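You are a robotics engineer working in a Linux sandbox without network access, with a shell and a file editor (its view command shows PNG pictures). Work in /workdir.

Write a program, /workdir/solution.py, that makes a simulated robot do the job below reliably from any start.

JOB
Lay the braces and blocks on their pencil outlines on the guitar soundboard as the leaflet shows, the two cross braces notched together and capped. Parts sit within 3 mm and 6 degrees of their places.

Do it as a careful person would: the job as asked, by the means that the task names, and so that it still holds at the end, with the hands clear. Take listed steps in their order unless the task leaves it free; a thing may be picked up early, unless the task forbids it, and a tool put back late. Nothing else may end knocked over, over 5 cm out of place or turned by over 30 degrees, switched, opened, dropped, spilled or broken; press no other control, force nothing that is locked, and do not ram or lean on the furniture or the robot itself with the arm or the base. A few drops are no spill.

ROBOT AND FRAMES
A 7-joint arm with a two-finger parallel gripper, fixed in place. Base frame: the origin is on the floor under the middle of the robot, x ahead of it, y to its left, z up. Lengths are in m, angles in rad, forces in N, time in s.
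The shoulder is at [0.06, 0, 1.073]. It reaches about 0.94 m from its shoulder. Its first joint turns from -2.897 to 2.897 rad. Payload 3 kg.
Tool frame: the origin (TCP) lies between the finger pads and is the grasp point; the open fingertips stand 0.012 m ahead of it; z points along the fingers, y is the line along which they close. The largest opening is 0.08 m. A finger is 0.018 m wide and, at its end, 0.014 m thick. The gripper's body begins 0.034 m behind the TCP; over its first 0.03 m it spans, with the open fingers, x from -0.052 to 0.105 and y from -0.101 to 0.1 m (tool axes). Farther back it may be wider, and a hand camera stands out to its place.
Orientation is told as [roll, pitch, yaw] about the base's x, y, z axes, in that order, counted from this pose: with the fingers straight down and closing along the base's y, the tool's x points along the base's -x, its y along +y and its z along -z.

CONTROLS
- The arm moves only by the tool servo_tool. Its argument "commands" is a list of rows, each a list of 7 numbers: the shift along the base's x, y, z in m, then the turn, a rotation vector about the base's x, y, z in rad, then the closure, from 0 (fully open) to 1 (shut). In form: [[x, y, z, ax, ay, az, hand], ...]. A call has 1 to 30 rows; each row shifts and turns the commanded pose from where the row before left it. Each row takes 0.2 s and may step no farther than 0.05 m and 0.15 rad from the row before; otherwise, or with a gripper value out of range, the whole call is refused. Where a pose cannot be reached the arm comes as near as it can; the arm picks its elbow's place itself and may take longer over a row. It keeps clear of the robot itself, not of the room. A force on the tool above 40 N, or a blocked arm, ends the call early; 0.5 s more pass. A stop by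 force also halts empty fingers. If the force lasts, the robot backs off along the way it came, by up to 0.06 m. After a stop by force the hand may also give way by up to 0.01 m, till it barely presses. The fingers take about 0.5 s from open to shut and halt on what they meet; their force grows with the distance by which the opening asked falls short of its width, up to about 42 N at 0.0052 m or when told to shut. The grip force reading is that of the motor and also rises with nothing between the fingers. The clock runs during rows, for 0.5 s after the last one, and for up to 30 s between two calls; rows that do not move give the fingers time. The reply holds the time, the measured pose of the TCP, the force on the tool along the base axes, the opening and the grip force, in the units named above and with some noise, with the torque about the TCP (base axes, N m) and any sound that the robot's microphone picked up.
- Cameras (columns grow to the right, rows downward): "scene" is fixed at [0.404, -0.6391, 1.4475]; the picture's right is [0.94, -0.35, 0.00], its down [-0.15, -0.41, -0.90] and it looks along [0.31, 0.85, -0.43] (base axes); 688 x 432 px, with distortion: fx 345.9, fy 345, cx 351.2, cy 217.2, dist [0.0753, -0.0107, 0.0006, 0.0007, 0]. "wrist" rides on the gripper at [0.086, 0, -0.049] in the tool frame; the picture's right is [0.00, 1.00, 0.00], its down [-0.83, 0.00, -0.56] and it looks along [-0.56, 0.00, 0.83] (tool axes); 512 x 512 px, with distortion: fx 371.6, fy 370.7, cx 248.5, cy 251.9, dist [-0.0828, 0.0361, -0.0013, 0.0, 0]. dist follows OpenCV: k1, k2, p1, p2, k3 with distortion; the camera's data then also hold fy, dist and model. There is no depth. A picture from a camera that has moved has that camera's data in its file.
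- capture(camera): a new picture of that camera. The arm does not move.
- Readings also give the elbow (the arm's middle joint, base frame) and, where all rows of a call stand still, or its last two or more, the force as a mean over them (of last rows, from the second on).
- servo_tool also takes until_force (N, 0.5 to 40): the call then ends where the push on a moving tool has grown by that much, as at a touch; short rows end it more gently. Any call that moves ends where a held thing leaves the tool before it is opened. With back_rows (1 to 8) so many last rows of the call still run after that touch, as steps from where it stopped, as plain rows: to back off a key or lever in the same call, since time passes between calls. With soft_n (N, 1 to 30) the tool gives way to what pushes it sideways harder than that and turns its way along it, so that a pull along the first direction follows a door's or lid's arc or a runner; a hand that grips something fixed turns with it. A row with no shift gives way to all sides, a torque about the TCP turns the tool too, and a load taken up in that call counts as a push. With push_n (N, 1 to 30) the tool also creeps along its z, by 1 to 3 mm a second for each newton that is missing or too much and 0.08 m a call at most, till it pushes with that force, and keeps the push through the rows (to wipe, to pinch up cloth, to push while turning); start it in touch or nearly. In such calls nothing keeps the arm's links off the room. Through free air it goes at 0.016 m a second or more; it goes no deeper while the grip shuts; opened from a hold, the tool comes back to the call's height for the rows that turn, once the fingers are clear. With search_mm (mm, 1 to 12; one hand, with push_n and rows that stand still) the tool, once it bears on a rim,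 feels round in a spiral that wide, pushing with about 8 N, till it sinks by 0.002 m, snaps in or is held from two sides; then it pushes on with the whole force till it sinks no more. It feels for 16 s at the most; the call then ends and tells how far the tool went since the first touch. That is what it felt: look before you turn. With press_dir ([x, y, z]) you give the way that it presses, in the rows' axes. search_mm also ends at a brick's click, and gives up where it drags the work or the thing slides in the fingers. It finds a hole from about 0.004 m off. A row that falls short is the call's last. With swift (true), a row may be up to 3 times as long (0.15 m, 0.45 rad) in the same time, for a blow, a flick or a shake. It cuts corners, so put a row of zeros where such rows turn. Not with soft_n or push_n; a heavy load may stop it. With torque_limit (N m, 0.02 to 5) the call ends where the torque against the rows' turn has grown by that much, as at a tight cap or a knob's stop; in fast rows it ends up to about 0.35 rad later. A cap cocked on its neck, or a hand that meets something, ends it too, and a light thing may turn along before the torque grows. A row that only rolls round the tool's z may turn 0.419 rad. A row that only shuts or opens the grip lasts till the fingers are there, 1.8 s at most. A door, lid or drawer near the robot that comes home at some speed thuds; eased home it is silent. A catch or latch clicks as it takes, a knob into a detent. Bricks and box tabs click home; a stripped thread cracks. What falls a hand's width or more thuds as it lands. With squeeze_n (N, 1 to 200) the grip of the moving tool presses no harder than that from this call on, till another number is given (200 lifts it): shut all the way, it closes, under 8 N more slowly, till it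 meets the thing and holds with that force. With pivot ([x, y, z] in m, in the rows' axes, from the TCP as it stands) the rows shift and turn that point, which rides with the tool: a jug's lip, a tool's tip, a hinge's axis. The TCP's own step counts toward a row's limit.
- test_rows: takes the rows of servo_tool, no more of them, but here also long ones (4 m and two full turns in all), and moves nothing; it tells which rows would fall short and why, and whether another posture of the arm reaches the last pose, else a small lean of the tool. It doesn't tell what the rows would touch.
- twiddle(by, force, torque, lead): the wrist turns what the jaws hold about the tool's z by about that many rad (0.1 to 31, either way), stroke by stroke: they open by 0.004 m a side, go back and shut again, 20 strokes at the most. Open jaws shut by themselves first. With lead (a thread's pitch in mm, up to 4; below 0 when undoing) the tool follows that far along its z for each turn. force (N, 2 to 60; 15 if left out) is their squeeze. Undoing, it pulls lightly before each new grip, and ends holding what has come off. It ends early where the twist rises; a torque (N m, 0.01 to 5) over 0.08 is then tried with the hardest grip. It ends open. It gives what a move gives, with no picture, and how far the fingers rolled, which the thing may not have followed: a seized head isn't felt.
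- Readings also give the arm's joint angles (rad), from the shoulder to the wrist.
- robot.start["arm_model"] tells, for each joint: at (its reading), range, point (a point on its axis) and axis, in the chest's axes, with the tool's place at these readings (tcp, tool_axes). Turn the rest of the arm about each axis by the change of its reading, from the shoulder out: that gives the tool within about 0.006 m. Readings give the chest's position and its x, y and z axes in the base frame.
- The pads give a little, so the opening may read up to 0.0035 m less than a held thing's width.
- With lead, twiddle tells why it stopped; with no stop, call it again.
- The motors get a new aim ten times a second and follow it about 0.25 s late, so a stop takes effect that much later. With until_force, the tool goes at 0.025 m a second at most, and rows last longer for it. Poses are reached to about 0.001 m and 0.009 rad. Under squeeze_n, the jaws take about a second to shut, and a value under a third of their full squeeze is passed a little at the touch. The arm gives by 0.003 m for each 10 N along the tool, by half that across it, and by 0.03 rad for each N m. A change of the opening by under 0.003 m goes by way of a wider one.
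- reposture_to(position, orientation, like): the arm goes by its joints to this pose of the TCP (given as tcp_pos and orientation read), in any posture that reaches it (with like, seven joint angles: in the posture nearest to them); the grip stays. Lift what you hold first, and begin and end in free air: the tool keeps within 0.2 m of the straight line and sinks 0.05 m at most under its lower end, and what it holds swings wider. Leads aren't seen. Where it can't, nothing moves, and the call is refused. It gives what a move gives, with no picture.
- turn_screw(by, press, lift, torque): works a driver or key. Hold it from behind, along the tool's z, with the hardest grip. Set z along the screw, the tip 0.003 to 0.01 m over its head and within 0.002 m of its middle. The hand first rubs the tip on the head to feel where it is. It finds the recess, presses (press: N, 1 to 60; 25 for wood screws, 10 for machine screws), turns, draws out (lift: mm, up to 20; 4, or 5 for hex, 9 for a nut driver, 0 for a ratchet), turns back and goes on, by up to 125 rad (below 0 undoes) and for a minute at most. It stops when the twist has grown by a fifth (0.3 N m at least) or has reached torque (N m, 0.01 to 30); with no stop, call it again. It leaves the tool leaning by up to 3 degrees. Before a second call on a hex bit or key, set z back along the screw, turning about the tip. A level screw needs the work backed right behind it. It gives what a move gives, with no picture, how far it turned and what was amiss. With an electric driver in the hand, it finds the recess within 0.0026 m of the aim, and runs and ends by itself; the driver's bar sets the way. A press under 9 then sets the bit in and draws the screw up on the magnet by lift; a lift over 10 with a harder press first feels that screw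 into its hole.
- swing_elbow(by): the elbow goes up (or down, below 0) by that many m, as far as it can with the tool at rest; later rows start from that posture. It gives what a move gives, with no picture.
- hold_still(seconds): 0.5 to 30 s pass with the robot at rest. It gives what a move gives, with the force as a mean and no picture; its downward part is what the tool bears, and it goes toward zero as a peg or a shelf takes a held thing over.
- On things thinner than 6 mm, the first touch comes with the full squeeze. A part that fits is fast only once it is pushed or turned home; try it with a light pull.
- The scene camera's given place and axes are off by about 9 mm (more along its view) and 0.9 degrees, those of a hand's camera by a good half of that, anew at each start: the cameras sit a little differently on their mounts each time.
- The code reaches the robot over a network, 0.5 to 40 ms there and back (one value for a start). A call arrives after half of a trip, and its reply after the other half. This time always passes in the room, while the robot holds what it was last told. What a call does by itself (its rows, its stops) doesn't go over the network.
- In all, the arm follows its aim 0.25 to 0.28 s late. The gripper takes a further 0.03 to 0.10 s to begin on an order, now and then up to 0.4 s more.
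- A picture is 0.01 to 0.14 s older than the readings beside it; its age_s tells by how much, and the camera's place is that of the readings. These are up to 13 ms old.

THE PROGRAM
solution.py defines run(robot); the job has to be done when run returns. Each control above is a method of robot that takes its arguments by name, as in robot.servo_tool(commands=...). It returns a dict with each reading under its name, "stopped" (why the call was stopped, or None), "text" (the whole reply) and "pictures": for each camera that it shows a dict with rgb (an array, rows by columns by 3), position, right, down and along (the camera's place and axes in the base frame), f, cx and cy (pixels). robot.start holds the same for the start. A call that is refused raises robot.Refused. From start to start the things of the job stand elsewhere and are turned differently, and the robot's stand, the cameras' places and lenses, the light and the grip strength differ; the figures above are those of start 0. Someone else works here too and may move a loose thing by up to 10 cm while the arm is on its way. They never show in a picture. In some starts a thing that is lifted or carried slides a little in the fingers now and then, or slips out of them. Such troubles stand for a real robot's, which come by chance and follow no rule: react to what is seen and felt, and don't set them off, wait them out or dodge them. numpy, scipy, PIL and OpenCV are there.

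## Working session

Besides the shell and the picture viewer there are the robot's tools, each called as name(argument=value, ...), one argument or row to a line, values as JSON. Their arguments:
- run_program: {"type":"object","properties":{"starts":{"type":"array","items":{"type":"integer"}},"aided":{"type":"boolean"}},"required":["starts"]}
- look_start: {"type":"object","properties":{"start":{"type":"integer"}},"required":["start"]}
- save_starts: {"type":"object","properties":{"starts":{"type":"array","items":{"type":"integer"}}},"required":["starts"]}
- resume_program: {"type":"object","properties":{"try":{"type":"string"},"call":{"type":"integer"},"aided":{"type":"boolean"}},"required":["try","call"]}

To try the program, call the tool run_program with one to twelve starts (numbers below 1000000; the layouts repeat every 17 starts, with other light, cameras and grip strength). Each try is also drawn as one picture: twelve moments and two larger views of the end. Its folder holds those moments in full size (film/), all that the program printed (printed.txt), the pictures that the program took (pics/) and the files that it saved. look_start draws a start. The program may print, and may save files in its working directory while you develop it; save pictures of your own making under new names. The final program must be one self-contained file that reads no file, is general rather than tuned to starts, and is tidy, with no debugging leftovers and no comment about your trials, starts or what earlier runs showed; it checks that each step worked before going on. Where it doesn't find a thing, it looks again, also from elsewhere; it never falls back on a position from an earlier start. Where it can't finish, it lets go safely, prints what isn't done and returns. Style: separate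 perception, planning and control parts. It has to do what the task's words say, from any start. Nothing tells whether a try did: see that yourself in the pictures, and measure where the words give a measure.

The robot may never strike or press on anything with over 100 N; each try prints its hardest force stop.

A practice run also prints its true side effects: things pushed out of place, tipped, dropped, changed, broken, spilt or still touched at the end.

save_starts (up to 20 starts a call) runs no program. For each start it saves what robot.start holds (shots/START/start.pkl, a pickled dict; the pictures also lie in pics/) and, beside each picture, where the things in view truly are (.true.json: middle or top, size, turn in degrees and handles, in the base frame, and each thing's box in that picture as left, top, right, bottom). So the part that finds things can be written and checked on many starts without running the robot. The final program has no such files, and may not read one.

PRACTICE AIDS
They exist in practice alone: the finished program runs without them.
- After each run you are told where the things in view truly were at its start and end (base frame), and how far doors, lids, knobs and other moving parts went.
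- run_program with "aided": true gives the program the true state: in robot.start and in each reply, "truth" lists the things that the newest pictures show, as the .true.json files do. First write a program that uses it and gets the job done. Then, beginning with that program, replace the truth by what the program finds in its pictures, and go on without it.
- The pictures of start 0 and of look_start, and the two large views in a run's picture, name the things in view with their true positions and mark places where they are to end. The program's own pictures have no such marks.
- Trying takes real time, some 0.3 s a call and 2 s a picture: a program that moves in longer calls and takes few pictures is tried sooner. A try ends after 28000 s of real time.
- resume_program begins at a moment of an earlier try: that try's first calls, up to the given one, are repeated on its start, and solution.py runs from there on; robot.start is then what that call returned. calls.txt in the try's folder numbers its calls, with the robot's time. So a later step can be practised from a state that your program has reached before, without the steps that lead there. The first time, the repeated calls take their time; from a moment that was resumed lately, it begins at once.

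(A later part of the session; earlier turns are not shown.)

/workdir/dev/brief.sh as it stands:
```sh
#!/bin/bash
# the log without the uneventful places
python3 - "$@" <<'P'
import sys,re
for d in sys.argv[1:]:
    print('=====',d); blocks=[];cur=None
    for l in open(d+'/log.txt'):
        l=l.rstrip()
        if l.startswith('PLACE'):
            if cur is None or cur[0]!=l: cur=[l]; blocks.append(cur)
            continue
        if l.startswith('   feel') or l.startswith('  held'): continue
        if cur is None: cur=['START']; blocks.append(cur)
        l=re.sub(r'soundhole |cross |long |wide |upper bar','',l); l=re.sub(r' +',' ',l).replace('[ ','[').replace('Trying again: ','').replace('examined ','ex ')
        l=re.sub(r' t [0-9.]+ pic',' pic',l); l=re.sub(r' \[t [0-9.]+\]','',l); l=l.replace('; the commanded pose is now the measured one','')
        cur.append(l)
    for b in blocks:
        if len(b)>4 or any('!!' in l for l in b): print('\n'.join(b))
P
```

run_program(
  starts=[51,52,53,54,55,56,57,58,59,60,61,62],
)

```text
start 51: the program ran to its end; ended at 1334 s after 945 calls; force stops 0; side effects: none; picture: runs/022_start51/film.png
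truly, at the start (base frame, m): rosewood bridge plate middle [0.371, 0.586, 0.762], turned -46.0 degrees; wide flat brace middle [0.329, 0.609, 0.762], turned 44.0 degrees; soundhole strip middle [0.233, 0.518, 0.763], turned 44.0 degrees; soundhole strip middle [0.183, 0.47, 0.763], turned 44.0 degrees; short soundhole block middle [0.21, 0.464, 0.756], turned 50.0 degrees; lower cross brace middle [0.128, 0.643, 0.756], turned 6.0 degrees; upper cross brace middle [0.244, 0.597, 0.759], turned 44.0 degrees; rosewood lap cap middle [0.274, 0.493, 0.762], turned 44.0 degrees; thick upper bar middle [0.866, -0.012, 0.756], turned 127.0 degrees; long tone bar middle [0.804, 0.104, 0.758], turned 45.0 degrees; long tone bar middle [0.88, 0.231, 0.755], turned -138.0 degrees; neck block middle [0.75, -0.105, 0.768], turned -172.0 degrees; tail block middle [0.602, -0.028, 0.768], turned 28.0 degrees; finger brace middle [0.782, 0.218, 0.757], turned 45.0 degrees; finger brace middle [0.725, 0.161, 0.757], turned 45.0 degrees; finger brace middle [0.669, 0.105, 0.757], turned 45.0 degrees
truly, at the end (base frame, m): rosewood bridge plate middle [0.531, 0.296, 0.766], turned -45.0 degrees; wide flat brace middle [0.39, 0.439, 0.766], turned 45.0 degrees; soundhole strip middle [0.467, 0.435, 0.767], turned 135.0 degrees; soundhole strip middle [0.392, 0.363, 0.767], turned 135.0 degrees; short soundhole block middle [0.475, 0.352, 0.768], turned 45.0 degrees; lower cross brace middle [0.521, 0.336, 0.771], turned 3.0 degrees; upper cross brace middle [0.492, 0.307, 0.771], turned -93.0 degrees; rosewood lap cap middle [0.493, 0.334, 0.781], turned 3.0 degrees; thick upper bar middle [0.407, 0.422, 0.772], turned -135.0 degrees; long tone bar middle [0.582, 0.26, 0.77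], turned 33.0 degrees; long tone bar middle [0.585, 0.218, 0.77], turned 30.0 degrees; neck block middle [0.37, 0.458, 0.792], turned 135.0 degrees; tail block middle [0.63, 0.197, 0.792], turned -45.0 degrees; finger brace middle [0.595, 0.371, 0.769], turned 93.0 degrees; finger brace middle [0.554, 0.368, 0.769], turned 93.0 degrees; finger brace middle [0.458, 0.274, 0.769], turned -4.0 degrees
All parts lie on their outlines.
tries [2, 2, 2, 2, 2, 3, 2, 2, 2, 2, 2, 2, 2, 2, 2, 2, 2] pics 153 MB 258 cpu 151

start 52: the program ran to its end; ended at 1688 s after 1174 calls; force stops 0; side effects: none; picture: runs/022_start52/film.png
truly, at the start (base frame, m): rosewood bridge plate middle [0.572, 0.207, 0.762], turned -90.0 degrees; wide flat brace middle [0.557, 0.253, 0.762], turned 0.0 degrees; soundhole strip middle [0.425, 0.253, 0.763], turned 0.0 degrees; soundhole strip middle [0.355, 0.253, 0.763], turned 0.0 degrees; short soundhole block middle [0.301, -0.049, 0.744], turned -129.0 degrees; lower cross brace middle [0.508, 0.404, 0.748], turned -179.0 degrees; upper cross brace middle [0.604, 0.35, 0.759], turned -11.0 degrees; rosewood lap cap middle [0.437, 0.207, 0.762], turned 0.0 degrees; thick upper bar middle [0.542, -0.487, 0.76], turned 0.0 degrees; long tone bar middle [0.542, -0.445, 0.758], turned 0.0 degrees; long tone bar middle [0.309, -0.209, 0.746], turned 90.0 degrees; neck block middle [0.35, -0.458, 0.78], turned 89.0 degrees; tail block middle [0.704, -0.386, 0.768], turned -65.0 degrees; finger brace middle [0.607, -0.349, 0.757], turned 0.0 degrees; finger brace middle [0.527, -0.349, 0.757], turned 0.0 degrees; finger brace middle [0.447, -0.349, 0.757], turned 0.0 degrees
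truly, at the end (base frame, m): rosewood bridge plate middle [0.486, -0.116, 0.766], turned -90.0 degrees; wide flat brace middle [0.486, 0.084, 0.766], turned 0.0 degrees; soundhole strip middle [0.537, 0.028, 0.767], turned 90.0 degrees; soundhole strip middle [0.433, 0.029, 0.767], turned 90.0 degrees; short soundhole block middle [0.484, -0.036, 0.768], turned -180.0 degrees; lower cross brace middle [0.506, -0.081, 0.771], turned -42.0 degrees; upper cross brace middle [0.465, -0.08, 0.771], turned -138.0 degrees; rosewood lap cap middle [0.485, -0.062, 0.781], turned -42.0 degrees; thick upper bar middle [0.485, 0.061, 0.772], turned 0.0 degrees; long tone bar middle [0.496, -0.177, 0.77], turned -13.0 degrees; long tone bar middle [0.467, -0.21, 0.77], turned 165.0 degrees; neck block middle [0.484, 0.112, 0.792], turned 90.0 degrees; tail block middle [0.485, -0.257, 0.792], turned -90.0 degrees; finger brace middle [0.583, -0.108, 0.769], turned 48.0 degrees; finger brace middle [0.387, -0.109, 0.769], turned -48.0 degrees; finger brace middle [0.552, -0.081, 0.769], turned 48.0 degrees
All parts lie on their outlines.
tries [2, 2, 5, 2, 2, 2, 2, 2, 3, 3, 3, 2, 4, 2, 2, 2, 3] pics 190 MB 283 cpu 247

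start 53: the program ran to its end; ended at 1409 s after 984 calls; force stops 0; side effects: none; picture: runs/022_start53/film.png
truly, at the start (base frame, m): rosewood bridge plate middle [0.333, 0.623, 0.762], turned -45.0 degrees; wide flat brace middle [0.29, 0.645, 0.762], turned 45.0 degrees; soundhole strip middle [0.196, 0.553, 0.763], turned 45.0 degrees; soundhole strip middle [0.146, 0.504, 0.763], turned 45.0 degrees; lower cross brace middle [0.174, 0.663, 0.759], turned 45.0 degrees; upper cross brace middle [0.2, 0.749, 0.747], turned -137.0 degrees; rosewood lap cap middle [0.237, 0.528, 0.762], turned 45.0 degrees; thick upper bar middle [0.798, 0.11, 0.76], turned 45.0 degrees; long tone bar middle [0.769, 0.139, 0.758], turned 45.0 degrees; long tone bar middle [0.739, 0.169, 0.758], turned 45.0 degrees; neck block middle [0.699, 0.0, 0.78], turned -166.0 degrees; tail block middle [0.647, 0.062, 0.78], turned -87.0 degrees; finger brace middle [0.747, 0.253, 0.757], turned 45.0 degrees; finger brace middle [0.69, 0.197, 0.757], turned 45.0 degrees; finger brace middle [0.634, 0.14, 0.757], turned 45.0 degrees; finger brace middle [0.577, 0.083, 0.757], turned 45.0 degrees
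truly, at the end (base frame, m): rosewood bridge plate middle [0.496, 0.332, 0.766], turned -45.0 degrees; wide flat brace middle [0.354, 0.473, 0.766], turned 45.0 degrees; soundhole strip middle [0.43, 0.47, 0.767], turned 135.0 degrees; soundhole strip middle [0.357, 0.397, 0.767], turned 135.0 degrees; short soundhole block middle [0.439, 0.387, 0.768], turned -135.0 degrees; lower cross brace middle [0.485, 0.371, 0.771], turned 3.0 degrees; upper cross brace middle [0.456, 0.342, 0.771], turned -93.0 degrees; rosewood lap cap middle [0.457, 0.37, 0.781], turned 3.0 degrees; thick upper bar middle [0.371, 0.457, 0.772], turned 45.0 degrees; long tone bar middle [0.55, 0.253, 0.77], turned 30.0 degrees; long tone bar middle [0.547, 0.297, 0.77], turned 32.0 degrees; neck block middle [0.335, 0.494, 0.792], turned 135.0 degrees; tail block middle [0.595, 0.232, 0.792], turned -45.0 degrees; finger brace middle [0.56, 0.405, 0.769], turned 93.0 degrees; finger brace middle [0.518, 0.404, 0.769], turned 93.0 degrees; finger brace middle [0.423, 0.309, 0.769], turned -3.0 degrees
All parts lie on their outlines.
tries [2, 2, 2, 2, 2, 4, 3, 2, 2, 2, 2, 2, 2, 2, 2, 2, 2] pics 162 MB 256 cpu 166

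start 54: the program ran to its end; ended at 1379 s after 962 calls; force stops 0; side effects: none; picture: runs/022_start54/film.png
truly, at the start (base frame, m): rosewood bridge plate middle [0.258, 0.622, 0.762], turned -45.0 degrees; wide flat brace middle [0.215, 0.643, 0.762], turned 45.0 degrees; soundhole strip middle [0.122, 0.55, 0.763], turned 45.0 degrees; soundhole strip middle [0.072, 0.501, 0.763], turned 45.0 degrees; short soundhole block middle [0.088, 0.448, 0.756], turned 3.0 degrees; lower cross brace middle [0.101, 0.686, 0.759], turned 44.0 degrees; upper cross brace middle [0.024, 0.689, 0.747], turned 49.0 degrees; rosewood lap cap middle [0.163, 0.526, 0.762], turned 45.0 degrees; thick upper bar middle [0.802, 0.168, 0.76], turned -128.0 degrees; long tone bar middle [0.631, 0.03, 0.758], turned -46.0 degrees; long tone bar middle [0.668, 0.169, 0.758], turned 45.0 degrees; neck block middle [0.685, 0.08, 0.78], turned 9.0 degrees; tail block middle [0.54, 0.016, 0.78], turned 11.0 degrees; finger brace middle [0.676, 0.253, 0.757], turned 45.0 degrees; finger brace middle [0.619, 0.197, 0.757], turned 45.0 degrees; finger brace middle [0.563, 0.14, 0.757], turned 45.0 degrees
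truly, at the end (base frame, m): rosewood bridge plate middle [0.425, 0.332, 0.766], turned -45.0 degrees; wide flat brace middle [0.283, 0.473, 0.766], turned 45.0 degrees; soundhole strip middle [0.36, 0.47, 0.767], turned 135.0 degrees; soundhole strip middle [0.286, 0.397, 0.767], turned 135.0 degrees; short soundhole block middle [0.369, 0.388, 0.768], turned -135.0 degrees; lower cross brace middle [0.415, 0.371, 0.771], turned 3.0 degrees; upper cross brace middle [0.385, 0.342, 0.771], turned -93.0 degrees; rosewood lap cap middle [0.387, 0.37, 0.781], turned 3.0 degrees; thick upper bar middle [0.3, 0.457, 0.772], turned -135.0 degrees; long tone bar middle [0.48, 0.253, 0.77], turned 30.0 degrees; long tone bar middle [0.476, 0.296, 0.77], turned 33.0 degrees; neck block middle [0.264, 0.493, 0.792], turned -45.0 degrees; tail block middle [0.524, 0.232, 0.792], turned -45.0 degrees; finger brace middle [0.489, 0.405, 0.769], turned 93.0 degrees; finger brace middle [0.448, 0.404, 0.769], turned 93.0 degrees; finger brace middle [0.352, 0.31, 0.769], turned -3.0 degrees
All parts lie on their outlines.
tries [2, 2, 2, 2, 2, 2, 3, 2, 2, 2, 3, 2, 2, 2, 2, 2, 2] pics 160 MB 294 cpu 182

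start 55: the program ran to its end; ended at 1569 s after 1126 calls; force stops 0; side effects: none; picture: runs/022_start55/film.png
truly, at the start (base frame, m): rosewood bridge plate middle [0.632, 0.362, 0.762], turned -88.0 degrees; wide flat brace middle [0.615, 0.407, 0.762], turned 2.0 degrees; soundhole strip middle [0.484, 0.402, 0.763], turned 2.0 degrees; soundhole strip middle [0.414, 0.399, 0.763], turned 2.0 degrees; short soundhole block middle [0.387, 0.539, 0.744], turned -178.0 degrees; lower cross brace middle [0.508, 0.476, 0.76], turned -5.0 degrees; upper cross brace middle [0.518, 0.575, 0.747], turned -177.0 degrees; rosewood lap cap middle [0.497, 0.356, 0.762], turned 2.0 degrees; thick upper bar middle [0.592, -0.337, 0.76], turned 0.0 degrees; long tone bar middle [0.592, -0.295, 0.758], turned 0.0 degrees; long tone bar middle [0.592, -0.253, 0.758], turned 0.0 degrees; neck block middle [0.396, -0.303, 0.78], turned 61.0 degrees; tail block middle [0.74, -0.229, 0.768], turned -90.0 degrees; finger brace middle [0.657, -0.199, 0.757], turned 0.0 degrees; finger brace middle [0.577, -0.199, 0.757], turned 0.0 degrees; finger brace middle [0.497, -0.199, 0.757], turned 0.0 degrees
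truly, at the end (base frame, m): rosewood bridge plate middle [0.535, 0.035, 0.766], turned -90.0 degrees; wide flat brace middle [0.535, 0.233, 0.766], turned 0.0 degrees; soundhole strip middle [0.587, 0.178, 0.767], turned 90.0 degrees; soundhole strip middle [0.483, 0.177, 0.767], turned 90.0 degrees; short soundhole block middle [0.536, 0.115, 0.768], turned 180.0 degrees; lower cross brace middle [0.555, 0.07, 0.771], turned -42.0 degrees; upper cross brace middle [0.514, 0.07, 0.771], turned -137.0 degrees; rosewood lap cap middle [0.535, 0.088, 0.781], turned -42.0 degrees; thick upper bar middle [0.536, 0.211, 0.772], turned 0.0 degrees; long tone bar middle [0.518, -0.06, 0.77], turned -15.0 degrees; long tone bar middle [0.546, -0.027, 0.77], turned -12.0 degrees; neck block middle [0.535, 0.262, 0.792], turned 90.0 degrees; tail block middle [0.535, -0.107, 0.792], turned -90.0 degrees; finger brace middle [0.633, 0.041, 0.769], turned 48.0 degrees; finger brace middle [0.601, 0.07, 0.769], turned 48.0 degrees; finger brace middle [0.469, 0.069, 0.769], turned 132.0 degrees
All parts lie on their outlines.
tries [2, 2, 2, 2, 2, 4, 3, 4, 2, 2, 2, 2, 2, 2, 2, 2, 2] pics 179 MB 256 cpu 187

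start 56: the program ran to its end; ended at 1455 s after 1011 calls; force stops 0; side effects: none; picture: runs/022_start56/film.png
truly, at the start (base frame, m): rosewood bridge plate middle [0.522, 0.207, 0.762], turned -90.0 degrees; wide flat brace middle [0.507, 0.253, 0.762], turned 0.0 degrees; soundhole strip middle [0.375, 0.253, 0.763], turned 0.0 degrees; soundhole strip middle [0.305, 0.253, 0.763], turned 0.0 degrees; lower cross brace middle [0.437, 0.347, 0.759], turned 0.0 degrees; upper cross brace middle [0.504, 0.285, 0.759], turned 3.0 degrees; rosewood lap cap middle [0.387, 0.207, 0.762], turned 0.0 degrees; thick upper bar middle [0.546, -0.462, 0.76], turned 160.0 degrees; long tone bar middle [0.643, -0.275, 0.746], turned -96.0 degrees; long tone bar middle [0.492, -0.403, 0.758], turned 0.0 degrees; neck block middle [0.305, -0.436, 0.78], turned -15.0 degrees; tail block middle [0.351, -0.567, 0.768], turned 129.0 degrees; finger brace middle [0.557, -0.349, 0.757], turned 0.0 degrees; finger brace middle [0.477, -0.349, 0.757], turned 0.0 degrees; finger brace middle [0.397, -0.349, 0.757], turned 0.0 degrees; finger brace middle [0.317, -0.349, 0.757], turned 0.0 degrees
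truly, at the end (base frame, m): rosewood bridge plate middle [0.435, -0.117, 0.766], turned -90.0 degrees; wide flat brace middle [0.435, 0.084, 0.766], turned 0.0 degrees; soundhole strip middle [0.487, 0.028, 0.767], turned 90.0 degrees; soundhole strip middle [0.383, 0.028, 0.767], turned 90.0 degrees; lower cross brace middle [0.456, -0.081, 0.771], turned -42.0 degrees; upper cross brace middle [0.414, -0.081, 0.771], turned -138.0 degrees; rosewood lap cap middle [0.435, -0.062, 0.781], turned -42.0 degrees; thick upper bar middle [0.436, 0.061, 0.772], turned 180.0 degrees; long tone bar middle [0.417, -0.209, 0.77], turned 165.0 degrees; long tone bar middle [0.445, -0.177, 0.77], turned -12.0 degrees; neck block middle [0.436, 0.112, 0.792], turned 90.0 degrees; tail block middle [0.435, -0.257, 0.792], turned 90.0 degrees; finger brace middle [0.533, -0.109, 0.769], turned 48.0 degrees; finger brace middle [0.368, -0.081, 0.769], turned -48.0 degrees; finger brace middle [0.337, -0.108, 0.769], turned -48.0 degrees; guitar soundboard middle [0.435, -0.07, 0.753], turned -90.0 degrees
All parts lie on their outlines.
tries [2, 2, 2, 2, 2, 2, 2, 2, 2, 3, 3, 2, 2, 2, 2, 2, 3] pics 160 MB 258 cpu 164

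start 57: the program ran to its end; ended at 1458 s after 1029 calls; force stops 2, the hardest at 40 N; side effects: none; picture: runs/022_start57/film.png
truly, at the start (base frame, m): rosewood bridge plate middle [0.563, 0.262, 0.762], turned -97.0 degrees; wide flat brace middle [0.554, 0.31, 0.762], turned -7.0 degrees; soundhole strip middle [0.423, 0.326, 0.763], turned -7.0 degrees; soundhole strip middle [0.353, 0.334, 0.763], turned -7.0 degrees; short soundhole block middle [0.296, 0.105, 0.744], turned -134.0 degrees; lower cross brace middle [0.571, 0.454, 0.748], turned 162.0 degrees; upper cross brace middle [0.506, 0.391, 0.759], turned 180.0 degrees; rosewood lap cap middle [0.429, 0.279, 0.762], turned -7.0 degrees; thick upper bar middle [0.551, -0.447, 0.76], turned -174.0 degrees; long tone bar middle [0.542, -0.395, 0.758], turned 0.0 degrees; long tone bar middle [0.498, -0.35, 0.758], turned -3.0 degrees; neck block middle [0.373, -0.483, 0.776], turned -138.0 degrees; tail block middle [0.283, -0.37, 0.749], turned 0.0 degrees; finger brace middle [0.607, -0.299, 0.757], turned 0.0 degrees; finger brace middle [0.527, -0.299, 0.757], turned 0.0 degrees; finger brace middle [0.447, -0.299, 0.757], turned 0.0 degrees
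truly, at the end (base frame, m): rosewood bridge plate middle [0.485, -0.066, 0.766], turned -90.0 degrees; wide flat brace middle [0.485, 0.133, 0.766], turned 0.0 degrees; soundhole strip middle [0.537, 0.077, 0.767], turned 90.0 degrees; soundhole strip middle [0.433, 0.078, 0.767], turned -90.0 degrees; short soundhole block middle [0.485, 0.013, 0.768], turned 179.0 degrees; lower cross brace middle [0.506, -0.03, 0.771], turned -42.0 degrees; upper cross brace middle [0.465, -0.03, 0.771], turned -138.0 degrees; rosewood lap cap middle [0.485, -0.011, 0.781], turned -42.0 degrees; thick upper bar middle [0.485, 0.111, 0.772], turned 180.0 degrees; long tone bar middle [0.468, -0.16, 0.77], turned -15.0 degrees; long tone bar middle [0.496, -0.126, 0.77], turned -13.0 degrees; neck block middle [0.486, 0.162, 0.792], turned -90.0 degrees; tail block middle [0.486, -0.207, 0.792], turned 90.0 degrees; finger brace middle [0.582, -0.059, 0.769], turned 47.0 degrees; finger brace middle [0.552, -0.03, 0.769], turned 48.0 degrees; finger brace middle [0.418, -0.03, 0.769], turned -48.0 degrees
All parts lie on their outlines.
tries [2, 2, 4, 2, 2, 2, 2, 2, 2, 2, 2, 2, 2, 2, 2, 2, 3] pics 166 MB 262 cpu 169

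start 58: the program ran to its end; ended at 3175 s after 2096 calls; force stops 0; side effects: none; picture: runs/022_start58/film.png
truly, at the start (base frame, m): rosewood bridge plate middle [0.329, 0.622, 0.762], turned -45.0 degrees; wide flat brace middle [0.286, 0.643, 0.762], turned 45.0 degrees; soundhole strip middle [0.192, 0.55, 0.763], turned 45.0 degrees; soundhole strip middle [0.143, 0.501, 0.763], turned 45.0 degrees; short soundhole block middle [0.344, 0.22, 0.744], turned 74.0 degrees; lower cross brace middle [0.11, 0.723, 0.748], turned 26.0 degrees; upper cross brace middle [0.186, 0.648, 0.759], turned 39.0 degrees; rosewood lap cap middle [0.233, 0.526, 0.762], turned 45.0 degrees; thick upper bar middle [0.798, 0.11, 0.76], turned 45.0 degrees; long tone bar middle [0.769, 0.139, 0.758], turned 45.0 degrees; long tone bar middle [0.569, -0.013, 0.743], turned -39.0 degrees; neck block middle [0.814, 0.006, 0.768], turned 20.0 degrees; tail block middle [0.765, -0.041, 0.768], turned -113.0 degrees; finger brace middle [0.747, 0.253, 0.757], turned 45.0 degrees; finger brace middle [0.69, 0.197, 0.757], turned 45.0 degrees; finger brace middle [0.634, 0.14, 0.757], turned 45.0 degrees
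truly, at the end (base frame, m): wide flat brace middle [0.355, 0.473, 0.766], turned 45.0 degrees; soundhole strip middle [0.357, 0.397, 0.767], turned 135.0 degrees; soundhole strip middle [0.431, 0.47, 0.767], turned 135.0 degrees; short soundhole block middle [0.344, 0.22, 0.744], turned 74.0 degrees; lower cross brace middle [0.485, 0.372, 0.771], turned 3.0 degrees; upper cross brace middle [0.456, 0.342, 0.771], turned -93.0 degrees; thick upper bar middle [0.371, 0.458, 0.772], turned 45.0 degrees; neck block middle [0.335, 0.494, 0.792], turned 135.0 degrees; guitar soundboard middle [0.463, 0.364, 0.753], turned -45.0 degrees; cross brace board middle [0.221, 0.609, 0.75], turned -45.0 degrees; red mini plug middle [0.397, 0.768, 0.745], turned 135.0 degrees; bracing leaflet middle [0.667, 0.629, 0.873], turned -43.0 degrees; red mini plug middle [0.372, 0.793, 0.745], turned 135.0 degrees; red mini plug middle [0.348, 0.817, 0.745], turned 135.0 degrees; red harness lead middle [0.437, 0.834, 0.742]; red mini plug middle [0.322, 0.843, 0.745], turned 135.0 degrees
Not laid: short soundhole block
tries [2, 2, 24, 2, 11, 2, 2, 2, 2, 2, 5, 2, 2, 2, 2, 3, 4] pics 372 MB 416 cpu 537

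start 59: the program ran to its end; ended at 1527 s after 1106 calls; force stops 0; side effects: none; picture: runs/022_start59/film.png
truly, at the start (base frame, m): rosewood bridge plate middle [0.696, 0.375, 0.762], turned -87.0 degrees; wide flat brace middle [0.679, 0.421, 0.762], turned 3.0 degrees; soundhole strip middle [0.547, 0.413, 0.763], turned 3.0 degrees; soundhole strip middle [0.477, 0.409, 0.763], turned 3.0 degrees; short soundhole block middle [0.678, 0.501, 0.756], turned 81.0 degrees; lower cross brace middle [0.406, 0.449, 0.748], turned 89.0 degrees; upper cross brace middle [0.546, 0.596, 0.756], turned 67.0 degrees; rosewood lap cap middle [0.562, 0.368, 0.762], turned 3.0 degrees; thick upper bar middle [0.642, -0.337, 0.76], turned 0.0 degrees; long tone bar middle [0.642, -0.295, 0.758], turned 0.0 degrees; long tone bar middle [0.642, -0.253, 0.758], turned 0.0 degrees; neck block middle [0.497, -0.38, 0.776], turned 142.0 degrees; tail block middle [0.591, -0.428, 0.768], turned 21.0 degrees; finger brace middle [0.707, -0.199, 0.757], turned 0.0 degrees; finger brace middle [0.627, -0.199, 0.757], turned 0.0 degrees; finger brace middle [0.547, -0.199, 0.757], turned 0.0 degrees
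truly, at the end (base frame, m): rosewood bridge plate middle [0.585, 0.034, 0.766], turned -90.0 degrees; wide flat brace middle [0.585, 0.234, 0.766], turned 0.0 degrees; soundhole strip middle [0.637, 0.177, 0.767], turned 90.0 degrees; soundhole strip middle [0.532, 0.179, 0.767], turned 90.0 degrees; short soundhole block middle [0.584, 0.113, 0.768], turned 0.0 degrees; lower cross brace middle [0.606, 0.069, 0.771], turned -42.0 degrees; upper cross brace middle [0.565, 0.069, 0.771], turned -138.0 degrees; rosewood lap cap middle [0.585, 0.088, 0.781], turned -42.0 degrees; thick upper bar middle [0.585, 0.21, 0.772], turned 0.0 degrees; long tone bar middle [0.568, -0.06, 0.77], turned -15.0 degrees; long tone bar middle [0.596, -0.027, 0.77], turned -12.0 degrees; neck block middle [0.585, 0.262, 0.792], turned 90.0 degrees; tail block middle [0.585, -0.107, 0.792], turned 90.0 degrees; finger brace middle [0.683, 0.041, 0.769], turned 48.0 degrees; finger brace middle [0.652, 0.07, 0.769], turned 48.0 degrees; finger brace middle [0.487, 0.041, 0.769], turned -48.0 degrees
All parts lie on their outlines.
tries [2, 2, 3, 2, 3, 2, 2, 2, 2, 2, 2, 2, 2, 4, 2, 2, 2] pics 184 MB 256 cpu 171

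start 60: the program ran to its end; ended at 1509 s after 1047 calls; force stops 0; side effects: none; picture: runs/022_start60/film.png
truly, at the start (base frame, m): rosewood bridge plate middle [0.292, 0.648, 0.762], turned -45.0 degrees; wide flat brace middle [0.249, 0.67, 0.762], turned 45.0 degrees; soundhole strip middle [0.155, 0.578, 0.763], turned 45.0 degrees; soundhole strip middle [0.105, 0.528, 0.763], turned 45.0 degrees; short soundhole block middle [0.081, 0.674, 0.756], turned -138.0 degrees; lower cross brace middle [0.108, 0.775, 0.748], turned -135.0 degrees; upper cross brace middle [0.164, 0.657, 0.759], turned 45.0 degrees; rosewood lap cap middle [0.196, 0.553, 0.762], turned 45.0 degrees; thick upper bar middle [0.614, 0.154, 0.76], turned 44.0 degrees; long tone bar middle [0.733, 0.175, 0.758], turned 45.0 degrees; long tone bar middle [0.562, 0.013, 0.746], turned 132.0 degrees; neck block middle [0.71, -0.013, 0.768], turned -154.0 degrees; tail block middle [0.65, 0.071, 0.78], turned 29.0 degrees; finger brace middle [0.711, 0.288, 0.757], turned 45.0 degrees; finger brace middle [0.655, 0.232, 0.757], turned 45.0 degrees; finger brace middle [0.598, 0.175, 0.757], turned 45.0 degrees
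truly, at the end (base frame, m): rosewood bridge plate middle [0.46, 0.367, 0.766], turned -45.0 degrees; wide flat brace middle [0.319, 0.509, 0.766], turned 45.0 degrees; soundhole strip middle [0.396, 0.506, 0.767], turned 135.0 degrees; soundhole strip middle [0.322, 0.433, 0.767], turned 135.0 degrees; short soundhole block middle [0.405, 0.424, 0.768], turned -135.0 degrees; lower cross brace middle [0.45, 0.406, 0.771], turned 2.0 degrees; upper cross brace middle [0.42, 0.377, 0.771], turned -93.0 degrees; rosewood lap cap middle [0.422, 0.405, 0.781], turned 3.0 degrees; thick upper bar middle [0.335, 0.493, 0.772], turned 45.0 degrees; long tone bar middle [0.511, 0.331, 0.77], turned 32.0 degrees; long tone bar middle [0.515, 0.288, 0.77], turned 30.0 degrees; neck block middle [0.3, 0.528, 0.792], turned 135.0 degrees; tail block middle [0.56, 0.267, 0.792], turned -45.0 degrees; finger brace middle [0.525, 0.441, 0.769], turned 93.0 degrees; finger brace middle [0.386, 0.303, 0.769], turned -3.0 degrees; finger brace middle [0.483, 0.438, 0.769], turned 93.0 degrees
All parts lie on their outlines.
tries [2, 2, 2, 2, 2, 2, 2, 2, 2, 2, 4, 2, 4, 2, 2, 2, 2] pics 173 MB 338 cpu 197

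start 61: the program ran to its end; ended at 1648 s after 1207 calls; force stops 0; side effects: none; picture: runs/022_start61/film.png
truly, at the start (base frame, m): rosewood bridge plate middle [0.61, 0.362, 0.762], turned -90.0 degrees; wide flat brace middle [0.595, 0.408, 0.762], turned 0.0 degrees; soundhole strip middle [0.463, 0.407, 0.763], turned 0.0 degrees; soundhole strip middle [0.393, 0.406, 0.763], turned 0.0 degrees; short soundhole block middle [0.355, 0.136, 0.744], turned -117.0 degrees; lower cross brace middle [0.524, 0.501, 0.759], turned 0.0 degrees; upper cross brace middle [0.477, 0.574, 0.747], turned 16.0 degrees; rosewood lap cap middle [0.475, 0.361, 0.762], turned 0.0 degrees; thick upper bar middle [0.723, -0.234, 0.748], turned 95.0 degrees; long tone bar middle [0.529, -0.271, 0.758], turned -7.0 degrees; long tone bar middle [0.554, -0.229, 0.758], turned 0.0 degrees; neck block middle [0.352, -0.356, 0.775], turned 89.0 degrees; tail block middle [0.463, -0.383, 0.768], turned 84.0 degrees; finger brace middle [0.657, -0.199, 0.757], turned 0.0 degrees; finger brace middle [0.577, -0.199, 0.757], turned 0.0 degrees; finger brace middle [0.497, -0.199, 0.757], turned 0.0 degrees
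truly, at the end (base frame, m): rosewood bridge plate middle [0.536, 0.034, 0.766], turned -90.0 degrees; wide flat brace middle [0.535, 0.235, 0.766], turned 0.0 degrees; soundhole strip middle [0.588, 0.177, 0.767], turned 90.0 degrees; soundhole strip middle [0.484, 0.178, 0.767], turned 90.0 degrees; short soundhole block middle [0.535, 0.114, 0.768], turned -180.0 degrees; lower cross brace middle [0.556, 0.069, 0.771], turned -42.0 degrees; upper cross brace middle [0.515, 0.07, 0.771], turned -138.0 degrees; rosewood lap cap middle [0.535, 0.087, 0.781], turned -42.0 degrees; thick upper bar middle [0.536, 0.211, 0.772], turned 0.0 degrees; long tone bar middle [0.517, -0.06, 0.77], turned -15.0 degrees; long tone bar middle [0.547, -0.027, 0.77], turned -12.0 degrees; neck block middle [0.535, 0.262, 0.792], turned 90.0 degrees; tail block middle [0.534, -0.107, 0.792], turned 90.0 degrees; finger brace middle [0.633, 0.041, 0.769], turned 48.0 degrees; finger brace middle [0.602, 0.069, 0.769], turned 48.0 degrees; finger brace middle [0.468, 0.07, 0.769], turned 132.0 degrees
All parts lie on their outlines.
tries [2, 3, 3, 2, 2, 3, 2, 3, 2, 2, 2, 2, 2, 2, 2, 2, 3] pics 197 MB 373 cpu 208

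start 62: the program ran to its end; ended at 1286 s after 919 calls; force stops 0; side effects: none; picture: runs/022_start62/film.png
truly, at the start (base frame, m): rosewood bridge plate middle [0.277, 0.643, 0.762], turned -48.0 degrees; wide flat brace middle [0.235, 0.667, 0.762], turned 42.0 degrees; soundhole strip middle [0.137, 0.578, 0.763], turned 42.0 degrees; soundhole strip middle [0.086, 0.531, 0.763], turned 42.0 degrees; lower cross brace middle [0.142, 0.764, 0.758], turned -163.0 degrees; upper cross brace middle [0.15, 0.657, 0.759], turned 42.0 degrees; rosewood lap cap middle [0.177, 0.552, 0.762], turned 42.0 degrees; thick upper bar middle [0.794, 0.048, 0.755], turned 144.0 degrees; long tone bar middle [0.733, 0.175, 0.758], turned 45.0 degrees; long tone bar middle [0.704, 0.204, 0.758], turned 45.0 degrees; neck block middle [0.716, -0.017, 0.768], turned 114.0 degrees; tail block middle [0.685, 0.338, 0.768], turned 135.0 degrees; finger brace middle [0.711, 0.288, 0.757], turned 45.0 degrees; finger brace middle [0.655, 0.232, 0.757], turned 45.0 degrees; finger brace middle [0.598, 0.175, 0.757], turned 45.0 degrees; finger brace middle [0.542, 0.119, 0.757], turned 45.0 degrees
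truly, at the end (base frame, m): rosewood bridge plate middle [0.461, 0.367, 0.766], turned -45.0 degrees; wide flat brace middle [0.32, 0.509, 0.766], turned 45.0 degrees; soundhole strip middle [0.395, 0.505, 0.767], turned 135.0 degrees; soundhole strip middle [0.322, 0.432, 0.767], turned 135.0 degrees; short soundhole block middle [0.404, 0.423, 0.768], turned 45.0 degrees; lower cross brace middle [0.45, 0.407, 0.771], turned 3.0 degrees; upper cross brace middle [0.421, 0.378, 0.771], turned -93.0 degrees; rosewood lap cap middle [0.423, 0.406, 0.781], turned 3.0 degrees; thick upper bar middle [0.335, 0.493, 0.772], turned -135.0 degrees; long tone bar middle [0.515, 0.289, 0.77], turned 30.0 degrees; long tone bar middle [0.512, 0.332, 0.77], turned 33.0 degrees; neck block middle [0.299, 0.528, 0.792], turned 135.0 degrees; tail block middle [0.56, 0.267, 0.792], turned 135.0 degrees; finger brace middle [0.525, 0.44, 0.769], turned 93.0 degrees; finger brace middle [0.483, 0.439, 0.769], turned 93.0 degrees; finger brace middle [0.387, 0.344, 0.769], turned -3.0 degrees
All parts lie on their outlines.
tries [2, 2, 2, 2, 2, 2, 2, 2, 2, 2, 2, 2, 2, 2, 2, 2, 3] pics 154 MB 257 cpu 153
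```

```bash
cd /workdir; dev/brief.sh runs/022_start57 runs/022_start58 | cut -c1-200 | head -150
```

```text
===== runs/022_start57
START
 CALL 59 swing_elbow t 68.8 stopped: None F [0.1, -0.4, -0.2] z [0.4599, -0.283, 1.0127]
 CALL 63 swing_elbow t 72.4 stopped: None F [-0.2, -0.3, 0.0] z [0.458, -0.4898, 1.0084]
 CALL 65 swing_elbow t 74.0 stopped: None F [-0.3, 0.5, -0.4] z [0.4618, -0.4927, 1.0119]
survey 17 parts
PLACE 1 bridge plate
 CALL 142 swing_elbow t 199.9 stopped: None F [0.1, 0.3, -0.7] z [0.5696, 0.2651, 0.8491]
 ex bridge plate [77.3 274.5 -2. ] yaw -6.9 tilt 0.0 fit 0.79 err None None pic 35
 take bridge plate [0. 0. 13.] lean 0/0 open 0.044 cost 0.2 to [-0. -54. 0.]
 ex bridge plate [0.1 -54. 2. ] yaw -0.2 tilt 0.0 fit 0.76 err None None pic 39
PLACE 2 short soundhole block
 ex short block [-189.5 116.6 -19.5] yaw 46.6 tilt 0.0 fit 0.57 err None None pic 42
 take short block [2.1 0. 14.8] lean 10/10 open 0.019 cost 3.1 to [-0. 26. 0.]
!! the short block has been moved.
 poor fit 0.00 pic 46
 CALL 228 swing_elbow t 323.7 stopped: None F [-0.4, 0.9, 0.3] z [0.3171, 0.1794, 0.9597]
search_near ['short block [-181. 212.3 -19.6] yaw 46.3 tilt 0.7']
!! the short block isn't where it was seen.
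 ex short block [-181.3 212. -19.5] yaw 46.6 tilt 0.0 fit 0.54 err None None pic 54
 take short block [0. 2.1 14.8] lean 10/10 open 0.036 cost 4.3 to [-0. 26. 0.]
 CALL 256 servo_tool t 362.9 stopped: stopped in row 7: the force on the tool passed its limit at 40 N (the readings are from after the stop) F [-0.4, 0.7, -0.2] z [0.3025, 0.2014, 0.754]
 CALL 265 servo_tool t 377.1 stopped: stopped in row 8: the force on the tool passed its limit at 40 N (the readings are from after the stop) F [0.2, 0.4, 1.0] z [0.4838, 0.0161, 0.7788]
 ex short block [0.4 25.3 4.5] yaw -0.8 tilt 0.0 fit 0.67 err None None pic 58
PLACE 3 soundhole strip
 ex strip [-62.9 337.7 -1. ] yaw 173.3 tilt 0.0 fit 0.86 err None None pic 61
 take strip [-0. 0. 13.] lean 0/0 open 0.022 cost 0.2 to [52. 90. 0.]
 CALL 322 swing_elbow t 455.4 stopped: None F [-0.4, 0.0, 0.4] z [0.5451, 0.0791, 0.8542]
 ex strip [51.9 89.2 3. ] yaw -89.9 tilt 0.0 fit 0.83 err None None pic 65
PLACE 5 lower cross brace
 CALL 391 swing_elbow t 550.4 stopped: None F [1.0, -0.3, 0.6] z [0.5296, 0.4892, 0.9199]
 ex lower brace [84.5 466.2 -16.5] yaw 162.4 tilt 0.0 fit 0.70 err None None pic 75
 take lower brace [10. 0. 18.1] lean 0/0 open 0.014 cost 2.5 to [21. -19. 0.]
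 CALL 436 swing_elbow t 618.0 stopped: None F [0.2, 0.0, 0.3] z [0.4801, -0.0926, 0.9447]
 CALL 438 swing_elbow t 619.6 stopped: None F [-0.1, 0.8, 0.3] z [0.4786, -0.0925, 0.9449]
 ex lower brace [21.2 -18.9 7.5] yaw -42.1 tilt 0.0 fit 0.72 err None None pic 79
PLACE 16 tail block
 ex tail block [-201.3 -358.2 -15.3] yaw -128.3 tilt 102.0 fit 0.61 err None None pic 152
 take tail block [-0. 11. 5.] lean 25/48 open 0.063 cost 9.5 to [-87. -420. 45.]
 CALL 950 swing_elbow t 1348.3 stopped: None F [-0.4, 0.2, -0.4] z [0.3971, -0.4448, 0.8341]
 ex tail block [-86.8 -423.9 16. ] yaw -0.4 tilt 0.0 fit 0.60 err None None pic 156
 take tail block [0. 0. 45.] lean 0/0 open 0.028 cost 0.0 to [0. -195. 0.]
 ex tail block [1.1 -195.1 28. ] yaw -0.0 tilt 0.0 fit 0.49 err None None pic 160
 CALL 1007 swing_elbow t 1432.1 stopped: None F [0.5, 0.1, 0.5] z [0.4382, 0.1901, 0.9126]
 CALL 1012 swing_elbow t 1437.5 stopped: None F [-0.9, -0.6, -0.2] z [0.4342, 0.1614, 0.9199]
 CALL 1014 swing_elbow t 1440.9 stopped: None F [-0.9, 0.4, 1.2] z [0.4275, 0.131, 0.9295]
 CALL 1016 swing_elbow t 1445.0 stopped: None F [1.0, 0.3, 0.0] z [0.418, 0.1049, 0.9362]
review changed []
!! All parts lie on their outlines.
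===== runs/022_start58
PLACE 1 bridge plate
 CALL 131 swing_elbow t 188.1 stopped: None F [-0.5, -0.7, -0.4] z [0.3275, 0.6281, 0.8487]
 ex bridge plate [86.1 269.3 -2. ] yaw 0.0 tilt 0.0 fit 0.83 err None None pic 35
 take bridge plate [0. 0. 13.] lean 0/0 open 0.044 cost 0.1 to [0. -54. 0.]
 ex bridge plate [0.5 -53.6 2. ] yaw -0.1 tilt 0.0 fit 0.68 err None None pic 39
PLACE 2 short soundhole block
 ex short block [-50.1 315. -0.8] yaw -179.4 tilt 95.2 fit 0.44 err None None pic 42
 take short block [-0. 11.6 4.8] lean 19/39 open 0.036 cost 8.9 to [92. 297. 4.]
 CALL 194 swing_elbow t 278.9 stopped: None F [-0.3, -0.2, -0.1] z [0.1979, 0.5587, 0.8347]
!! the fingers met something over the short block.
 ex short block [-50. 314.9 -0.7] yaw -179.6 tilt 97.0 fit 0.44 err None None pic 46
 take short block [-0. 11.6 4.8] lean 17/39 open 0.036 cost 11.3 to [92. 297. 4.]
!! the fingers met something over the short block.
 ex short block [-50. 315.2 -1. ] yaw -179.1 tilt 89.9 fit 0.47 err None None pic 50
 take short block [0. 11.5 6.4] lean 35/28 open 0.036 cost 13.2 to [-117. -368. -6.]
!! the fingers met something over the short block.
 ex short block [-50.2 315.6 -1.1] yaw -179.4 tilt 93.9 fit 0.43 err None None pic 54
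 ex neck block [-4. -508.8 4. ] yaw 65.1 tilt 0.0 fit 0.58 err None None pic 57
 take short block [-14. 10.7 4.5] lean 4/0 open 0.021 cost 6.1 to [-6. -513. 35.]
 ex short block [-3.9 -508.4 34.6] yaw 155.1 tilt 90.8 fit 0.39 err None None pic 61
 take short block [0. 13.3 8.5] lean 53/11 open 0.036 cost 9.0 to [-117. -368. -10.]
!! the fingers didn't shut on the short block.
 poor fit 0.01 pic 65
search_near ['short block [-50.6 -483. -21.5] yaw 155.0 tilt 90.1']
!! the short block isn't where it was seen.
 ex short block [-53.7 -482.1 -20.7] yaw 154.5 tilt 99.4 fit 0.43 err None None pic 73
 ex tail block [-71.9 -508. 4. ] yaw -67.4 tilt 0.0 fit 0.65 err None None pic 76
 take tail block [0. 0. 45.] lean 0/0 open 0.028 cost 0.2 to [-118. -368. -12.]
 ex short block [-59.3 -479.2 -20.5] yaw 155.1 tilt 90.0 fit 0.39 err None None pic 80
 ex neck block [-5.8 -508.1 4. ] yaw 66.6 tilt 0.0 fit 0.64 err None None pic 83
 take neck block [0. 0. 45.] lean 0/0 open 0.040 cost 0.3 to [1. 293. -12.]
 ex short block [-59.6 -479.1 -20.5] yaw 154.6 tilt 90.0 fit 0.40 err None None pic 87
 take short block [-0. 13.8 3.4] lean 40/23 open 0.036 cost 9.1 to [-54. 338. 2.]
!! the fingers met something over the short block.
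 ex short block [-59.7 -479.3 -20.5] yaw 154.9 tilt 90.0 fit 0.39 err None None pic 91
 take short block [-0. 13. 5.8] lean 24/39 open 0.031 cost 12.8 to [-58. -342. 4.]
!! the short block has been moved.
 ex short block [-59.3 -479.1 -20.5] yaw 155.8 tilt 90.0 fit 0.38 err None None pic 95
 take short block [-0. 13. 5.8] lean 24/39 open 0.031 cost 15.3 to [-58. -342. 4.]
!! the fingers met something over the short block.
 ex short block [-59.6 -479.5 -20.5] yaw 155.6 tilt 90.0 fit 0.39 err None None pic 99
 ex neck block [1.5 292.8 16. ] yaw 135.0 tilt 0.0 fit 0.55 err None None pic 102
 take short block [-14. 10.7 4.5] lean 0/0 open 0.021 cost 6.2 to [-2. 296. 48.]
 ex short block [1.2 293.1 46.8] yaw 44.9 tilt 96.9 fit 0.37 err None None pic 106
 take short block [-0. 13.3 0.5] lean 45/11 open 0.036 cost 8.8 to [-114. 263. -2.]
!! the fingers didn't shut on the short block.
 poor fit 0.01 pic 110
 CALL 629 swing_elbow t 975.3 stopped: None F [0.0, 0.4, 0.0] z [0.2783, 0.6587, 0.9609]
search_near ['short block [-38.6 289.8 -9. ] yaw 163.8 tilt 89.9']
!! the short block isn't where it was seen.
 ex short block [-38.8 289.7 -8.5] yaw 164.1 tilt 90.0 fit 0.34 err None None pic 118
 ex neck block [1.9 294.3 16. ] yaw 133.5 tilt 0.0 fit 0.47 err None None pic 121
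 take neck block [0. 0. 45.] lean 0/0 open 0.064 cost 0.7 to [-118. -428. -12.]
 CALL 684 swing_elbow t 1072.6 stopped: None F [0.5, -0.8, -1.0] z [0.5347, 0.1843, 0.878]
 ex short block [-38.8 289.7 -8.5] yaw 164.4 tilt 90.0 fit 0.34 err None None pic 125
 take short block [0. 13.8 5.6] lean 40/23 open 0.036 cost 9.9 to [-58. 338. -6.]
!! the fingers met something over the short block.
 ex short block [-38.9 289.8 -8.5] yaw 164.4 tilt 90.0 fit 0.34 err None None pic 129
 take short block [0. 13.8 5.6] lean 40/23 open 0.036 cost 12.4 to [-58. 338. -6.]
!! the fingers met something over the short block.
 ex short block [-38.8 289.8 -8.5] yaw 164.2 tilt 90.0 fit 0.36 err None None pic 133
 take short block [0. 13.8 5.6] lean 40/23 open 0.036 cost 14.9 to [-58. 338. -6.]
!! the fingers met something over the short block.
 ex short block [-38.9 289.9 -8.5] yaw 164.5 tilt 90.0 fit 0.35 err None None pic 137
 DRAG short block [-38.9 289.9 -8.5] yaw 164.5 tilt 90.0 -> short block [-50.5 293.1 -8.5] yaw 164.5 tilt 90.0
 ex short block [-49.6 292.3 -8.5] yaw 164.7 tilt 90.0 fit 0.31 err None None pic 141
 ex neck block [-117.3 -427.2 16. ] yaw 0.1 tilt 0.0 fit 0.53 err None None pic 144
 take short block [-0. 10.7 11. ] lean 0/0 open 0.036 cost 8.4 to [-122. -427. 47.]
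!! the fingers met something over the short block.
 ex short block [-49.4 292.5 -8.5] yaw 164.9 tilt 90.0 fit 0.33 err None None pic 148
 ex neck block [-117.5 -427.5 16. ] yaw -0.1 tilt 0.0 fit 0.50 err None None pic 151
 take short block [-0. 10.7 11. ] lean 0/0 open 0.036 cost 10.9 to [-122. -427. 48.]
!! the fingers met something over the short block.
 ex short block [-49.5 292.1 -8.5] yaw 164.6 tilt 90.0 fit 0.35 err None None pic 155
 ex neck block [-117.4 -427.2 16. ] yaw 0.2 tilt 0.0 fit 0.53 err None None pic 158
 take short block [-0. 10.7 11. ] lean 0/0 open 0.036 cost 13.4 to [-122. -427. 48.]
!! the fingers met something over the short block.
 ex short block [-49.3 292.3 -8.5] yaw 164.4 tilt 90.0 fit 0.31 err None None pic 162
 DRAG short block [-49.3 292.3 -8.5] yaw 164.4 tilt 90.0 -> short block [-60.8 295.6 -8.5] yaw 164.4 tilt 90.0
 poor fit 0.27 pic 166
search_near ['short block [-58.9 295.3 -9.3] yaw 164.8 tilt 90.0']
!! the short block isn't where it was seen.
PLACE 3 soundhole strip
 ex strip [-130.7 314.7 -1. ] yaw 179.9 tilt 0.0 fit 0.71 err None None pic 174
 take strip [-0. 0. 13.] lean 0/0 open 0.022 cost 0.2 to [52. 90. 0.]
 CALL 975 swing_elbow t 1541.7 stopped: None F [0.5, 0.1, -0.2] z [0.4339, 0.477, 0.8545]
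 ex strip [51.9 89.4 3. ] yaw -90.3 tilt 0.0 fit 0.79 err None None pic 178
PLACE 4 soundhole strip
 CALL 992 swing_elbow t 1566.1 stopped: None F [-0.3, 0.2, 0.1] z [0.3679, 0.6226, 0.8799]
 poor fit 0.15 pic 181
 CALL 1027 reposture_to t 1628.3 stopped: None F [-0.6, 0.5, -0.4] z [0.368, 0.2856, 1.003]
search_near []
!! the strip isn't where it was seen.
 ex finger brace [-37.3 -286.9 -7. ] yaw -0.2 tilt 0.0 fit 0.74 err None None pic 189
 ex finger brace [-117.3 -286.9 -7. ] yaw 179.8 tilt 0.0 fit 0.64 err None None pic 192
 ex finger brace [42.7 -287. -7. ] yaw -0.2 tilt 0.0 fit 0.74 err None None pic 195
 ex finger brace [122.8 -286.6 -7. ] yaw 179.9 tilt 0.0 fit 0.71 err None None pic 198
survey 17 parts
 ex strip [-69.1 297.9 -9. ] yaw 165.1 tilt 0.0 fit 0.64 err None None pic 225
 take strip [10. 0. 13.] lean 0/0 open 0.022 cost 0.9 to [-52. 90. 0.]
```

```bash
cd /workdir; sed -n 250,270p runs/022_start57/replies.txt | cut -c1-260; grep -n -B3 -A12 "CALL 256" runs/022_start57/log.txt | cut -c1-200
```

```text
250 servo_tool {} t 355.9 st None F [-0.3, -0.3, 0.1] p [0.3058, 0.2043, 0.8139]
251 capture {'camera': 'wrist'} t None st None F None p None
252 servo_tool {} t 358.1 st None F [-0.4, 1.1, 0.5] p [0.3017, 0.2011, 0.7792]
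253 servo_tool {'until_force': 5} t 359.2 st None F [-0.1, 0.6, 0.9] p [0.3026, 0.2011, 0.768]
254 servo_tool {} t 360.0 st None F [0.4, -0.5, 0.2] p [0.3026, 0.201, 0.7677]
255 servo_tool {} t 360.7 st None F [0.3, 0.6, 0.5] p [0.3025, 0.2012, 0.7688]
256 servo_tool {'until_force': 3} t 362.9 st stopped in row 7: the force on the tool passed its limit at 40 N (the readings are from after the stop); the commanded pose is now the measured one F [-0.4, 0.7, -0.2] p [0.3025, 0.2014, 0.754]
257 servo_tool {'squeeze_n': 20} t 364.6 st None F [0.3, -0.3, 0.2] p [0.3025, 0.2014, 0.7541]
258 servo_tool {} t 365.4 st None F [0.1, 1.5, -0.5] p [0.3025, 0.2014, 0.7541]
259 servo_tool {} t 367.2 st None F [0.1, 0.6, -1.2] p [0.3029, 0.2014, 0.7788]
260 servo_tool {} t 368.3 st None F [0.0, -1.2, 0.7] p [0.3078, 0.2049, 0.811]
261 servo_tool {} t 370.6 st None F [1.0, 0.5, -0.4] p [0.4847, 0.0149, 0.8097]
262 servo_tool {} t 371.3 st None F [-0.5, 0.6, -0.7] p [0.4848, 0.015, 0.8067]
263 servo_tool {'until_force': 3} t 374.3 st None F [-0.4, -0.1, -0.3] p [0.4847, 0.0156, 0.7835]
264 servo_tool {} t 375.0 st None F [-0.8, -0.1, 0.6] p [0.4846, 0.0157, 0.7836]
265 servo_tool {'until_force': 2.5} t 377.1 st stopped in row 8: the force on the tool passed its limit at 40 N (the readings are from after the stop); the commanded pose is now the measured one F [0.2, 0.4, 1.0] p [0.4838, 0.0161, 0.7788]
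266 servo_tool {} t 377.9 st None F [1.4, -0.3, 1.0] p [0.4853, 0.0156, 0.7806]
267 servo_tool {} t 378.6 st None F [0.0, -0.2, -0.5] p [0.485, 0.0156, 0.7805]
268 servo_tool {} t 379.4 st None F [0.4, -0.9, -1.0] p [0.4849, 0.0151, 0.782]
269 servo_tool {'until_force': 2.5} t 381.2 st stopped in row 7: the force on the tool changed by as much as was asked; the commanded pose now lies on the row's line, as far along as the tool got F [-0.4, 0.2, 0.2] p [0.4849, 0.015, 0.7776]
270 servo_tool {} t 382.4 st None F [0.0, 0.8, 0.0] p [0.4854, 0.0155, 0.7778]
36-  examined short soundhole block [-181.3  212.   -19.5] yaw 46.6 tilt 0.0 fit 0.54 err None None t 348.9 pic 54
37-  take short soundhole block [ 0.   2.1 14.8] lean 10/10 open 0.036 cost 4.3 to [-0. 26.  0.]
38-   feel False [-0.14 -0.78 -0.64] [-0.1   0.06 -0.29] [-0.1, 0.6, 0.9]
39:   CALL 256 servo_tool t 362.9 stopped: stopped in row 7: the force on the tool passed its limit at 40 N (the readings are from after the stop); the commanded pose is now the measured one F [-0.4, 
40-   feel True [-0.24 -0.48 -0.94] [-0.1   0.06  0.23] [-0.4, 0.7, -0.2]
41-  held w 23.3 f 16.7 [-0.5 -0.  14.1]
42-   feel False [-0.34  0.12  0.4 ] [ 0.17 -0.23 -0.03] [-0.4, -0.1, -0.3]
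43-   CALL 265 servo_tool t 377.1 stopped: stopped in row 8: the force on the tool passed its limit at 40 N (the readings are from after the stop); the commanded pose is now the measured one F [0.2, 0
44-   feel True [-1.24  0.62  6.7 ] [ 0.23 -0.11 -0.05] [0.2, 0.4, 1.0]
45-   feel True [-0.14 -0.48  5.5 ] [-0.17  0.23 -0.05] [-0.4, 0.2, 0.2]
46-PLACE 2 short soundhole block
47-  examined short soundhole block [ 0.4 25.3  4.5] yaw -0.8 tilt 0.0 fit 0.67 err None None t 403.7 pic 58
48-PLACE 3 soundhole strip
49-  examined soundhole strip [-62.9 337.7  -1. ] yaw 173.3 tilt 0.0 fit 0.86 err None None t 416.0 pic 61
50-  take soundhole strip [-0.  0. 13.] lean 0/0 open 0.022 cost 0.2 to [52. 90.  0.]
51-   feel False [ 0.7  -0.51 -1.17] [-0.21  0.14  0.08] [-0.1, -0.3, -0.5]
```

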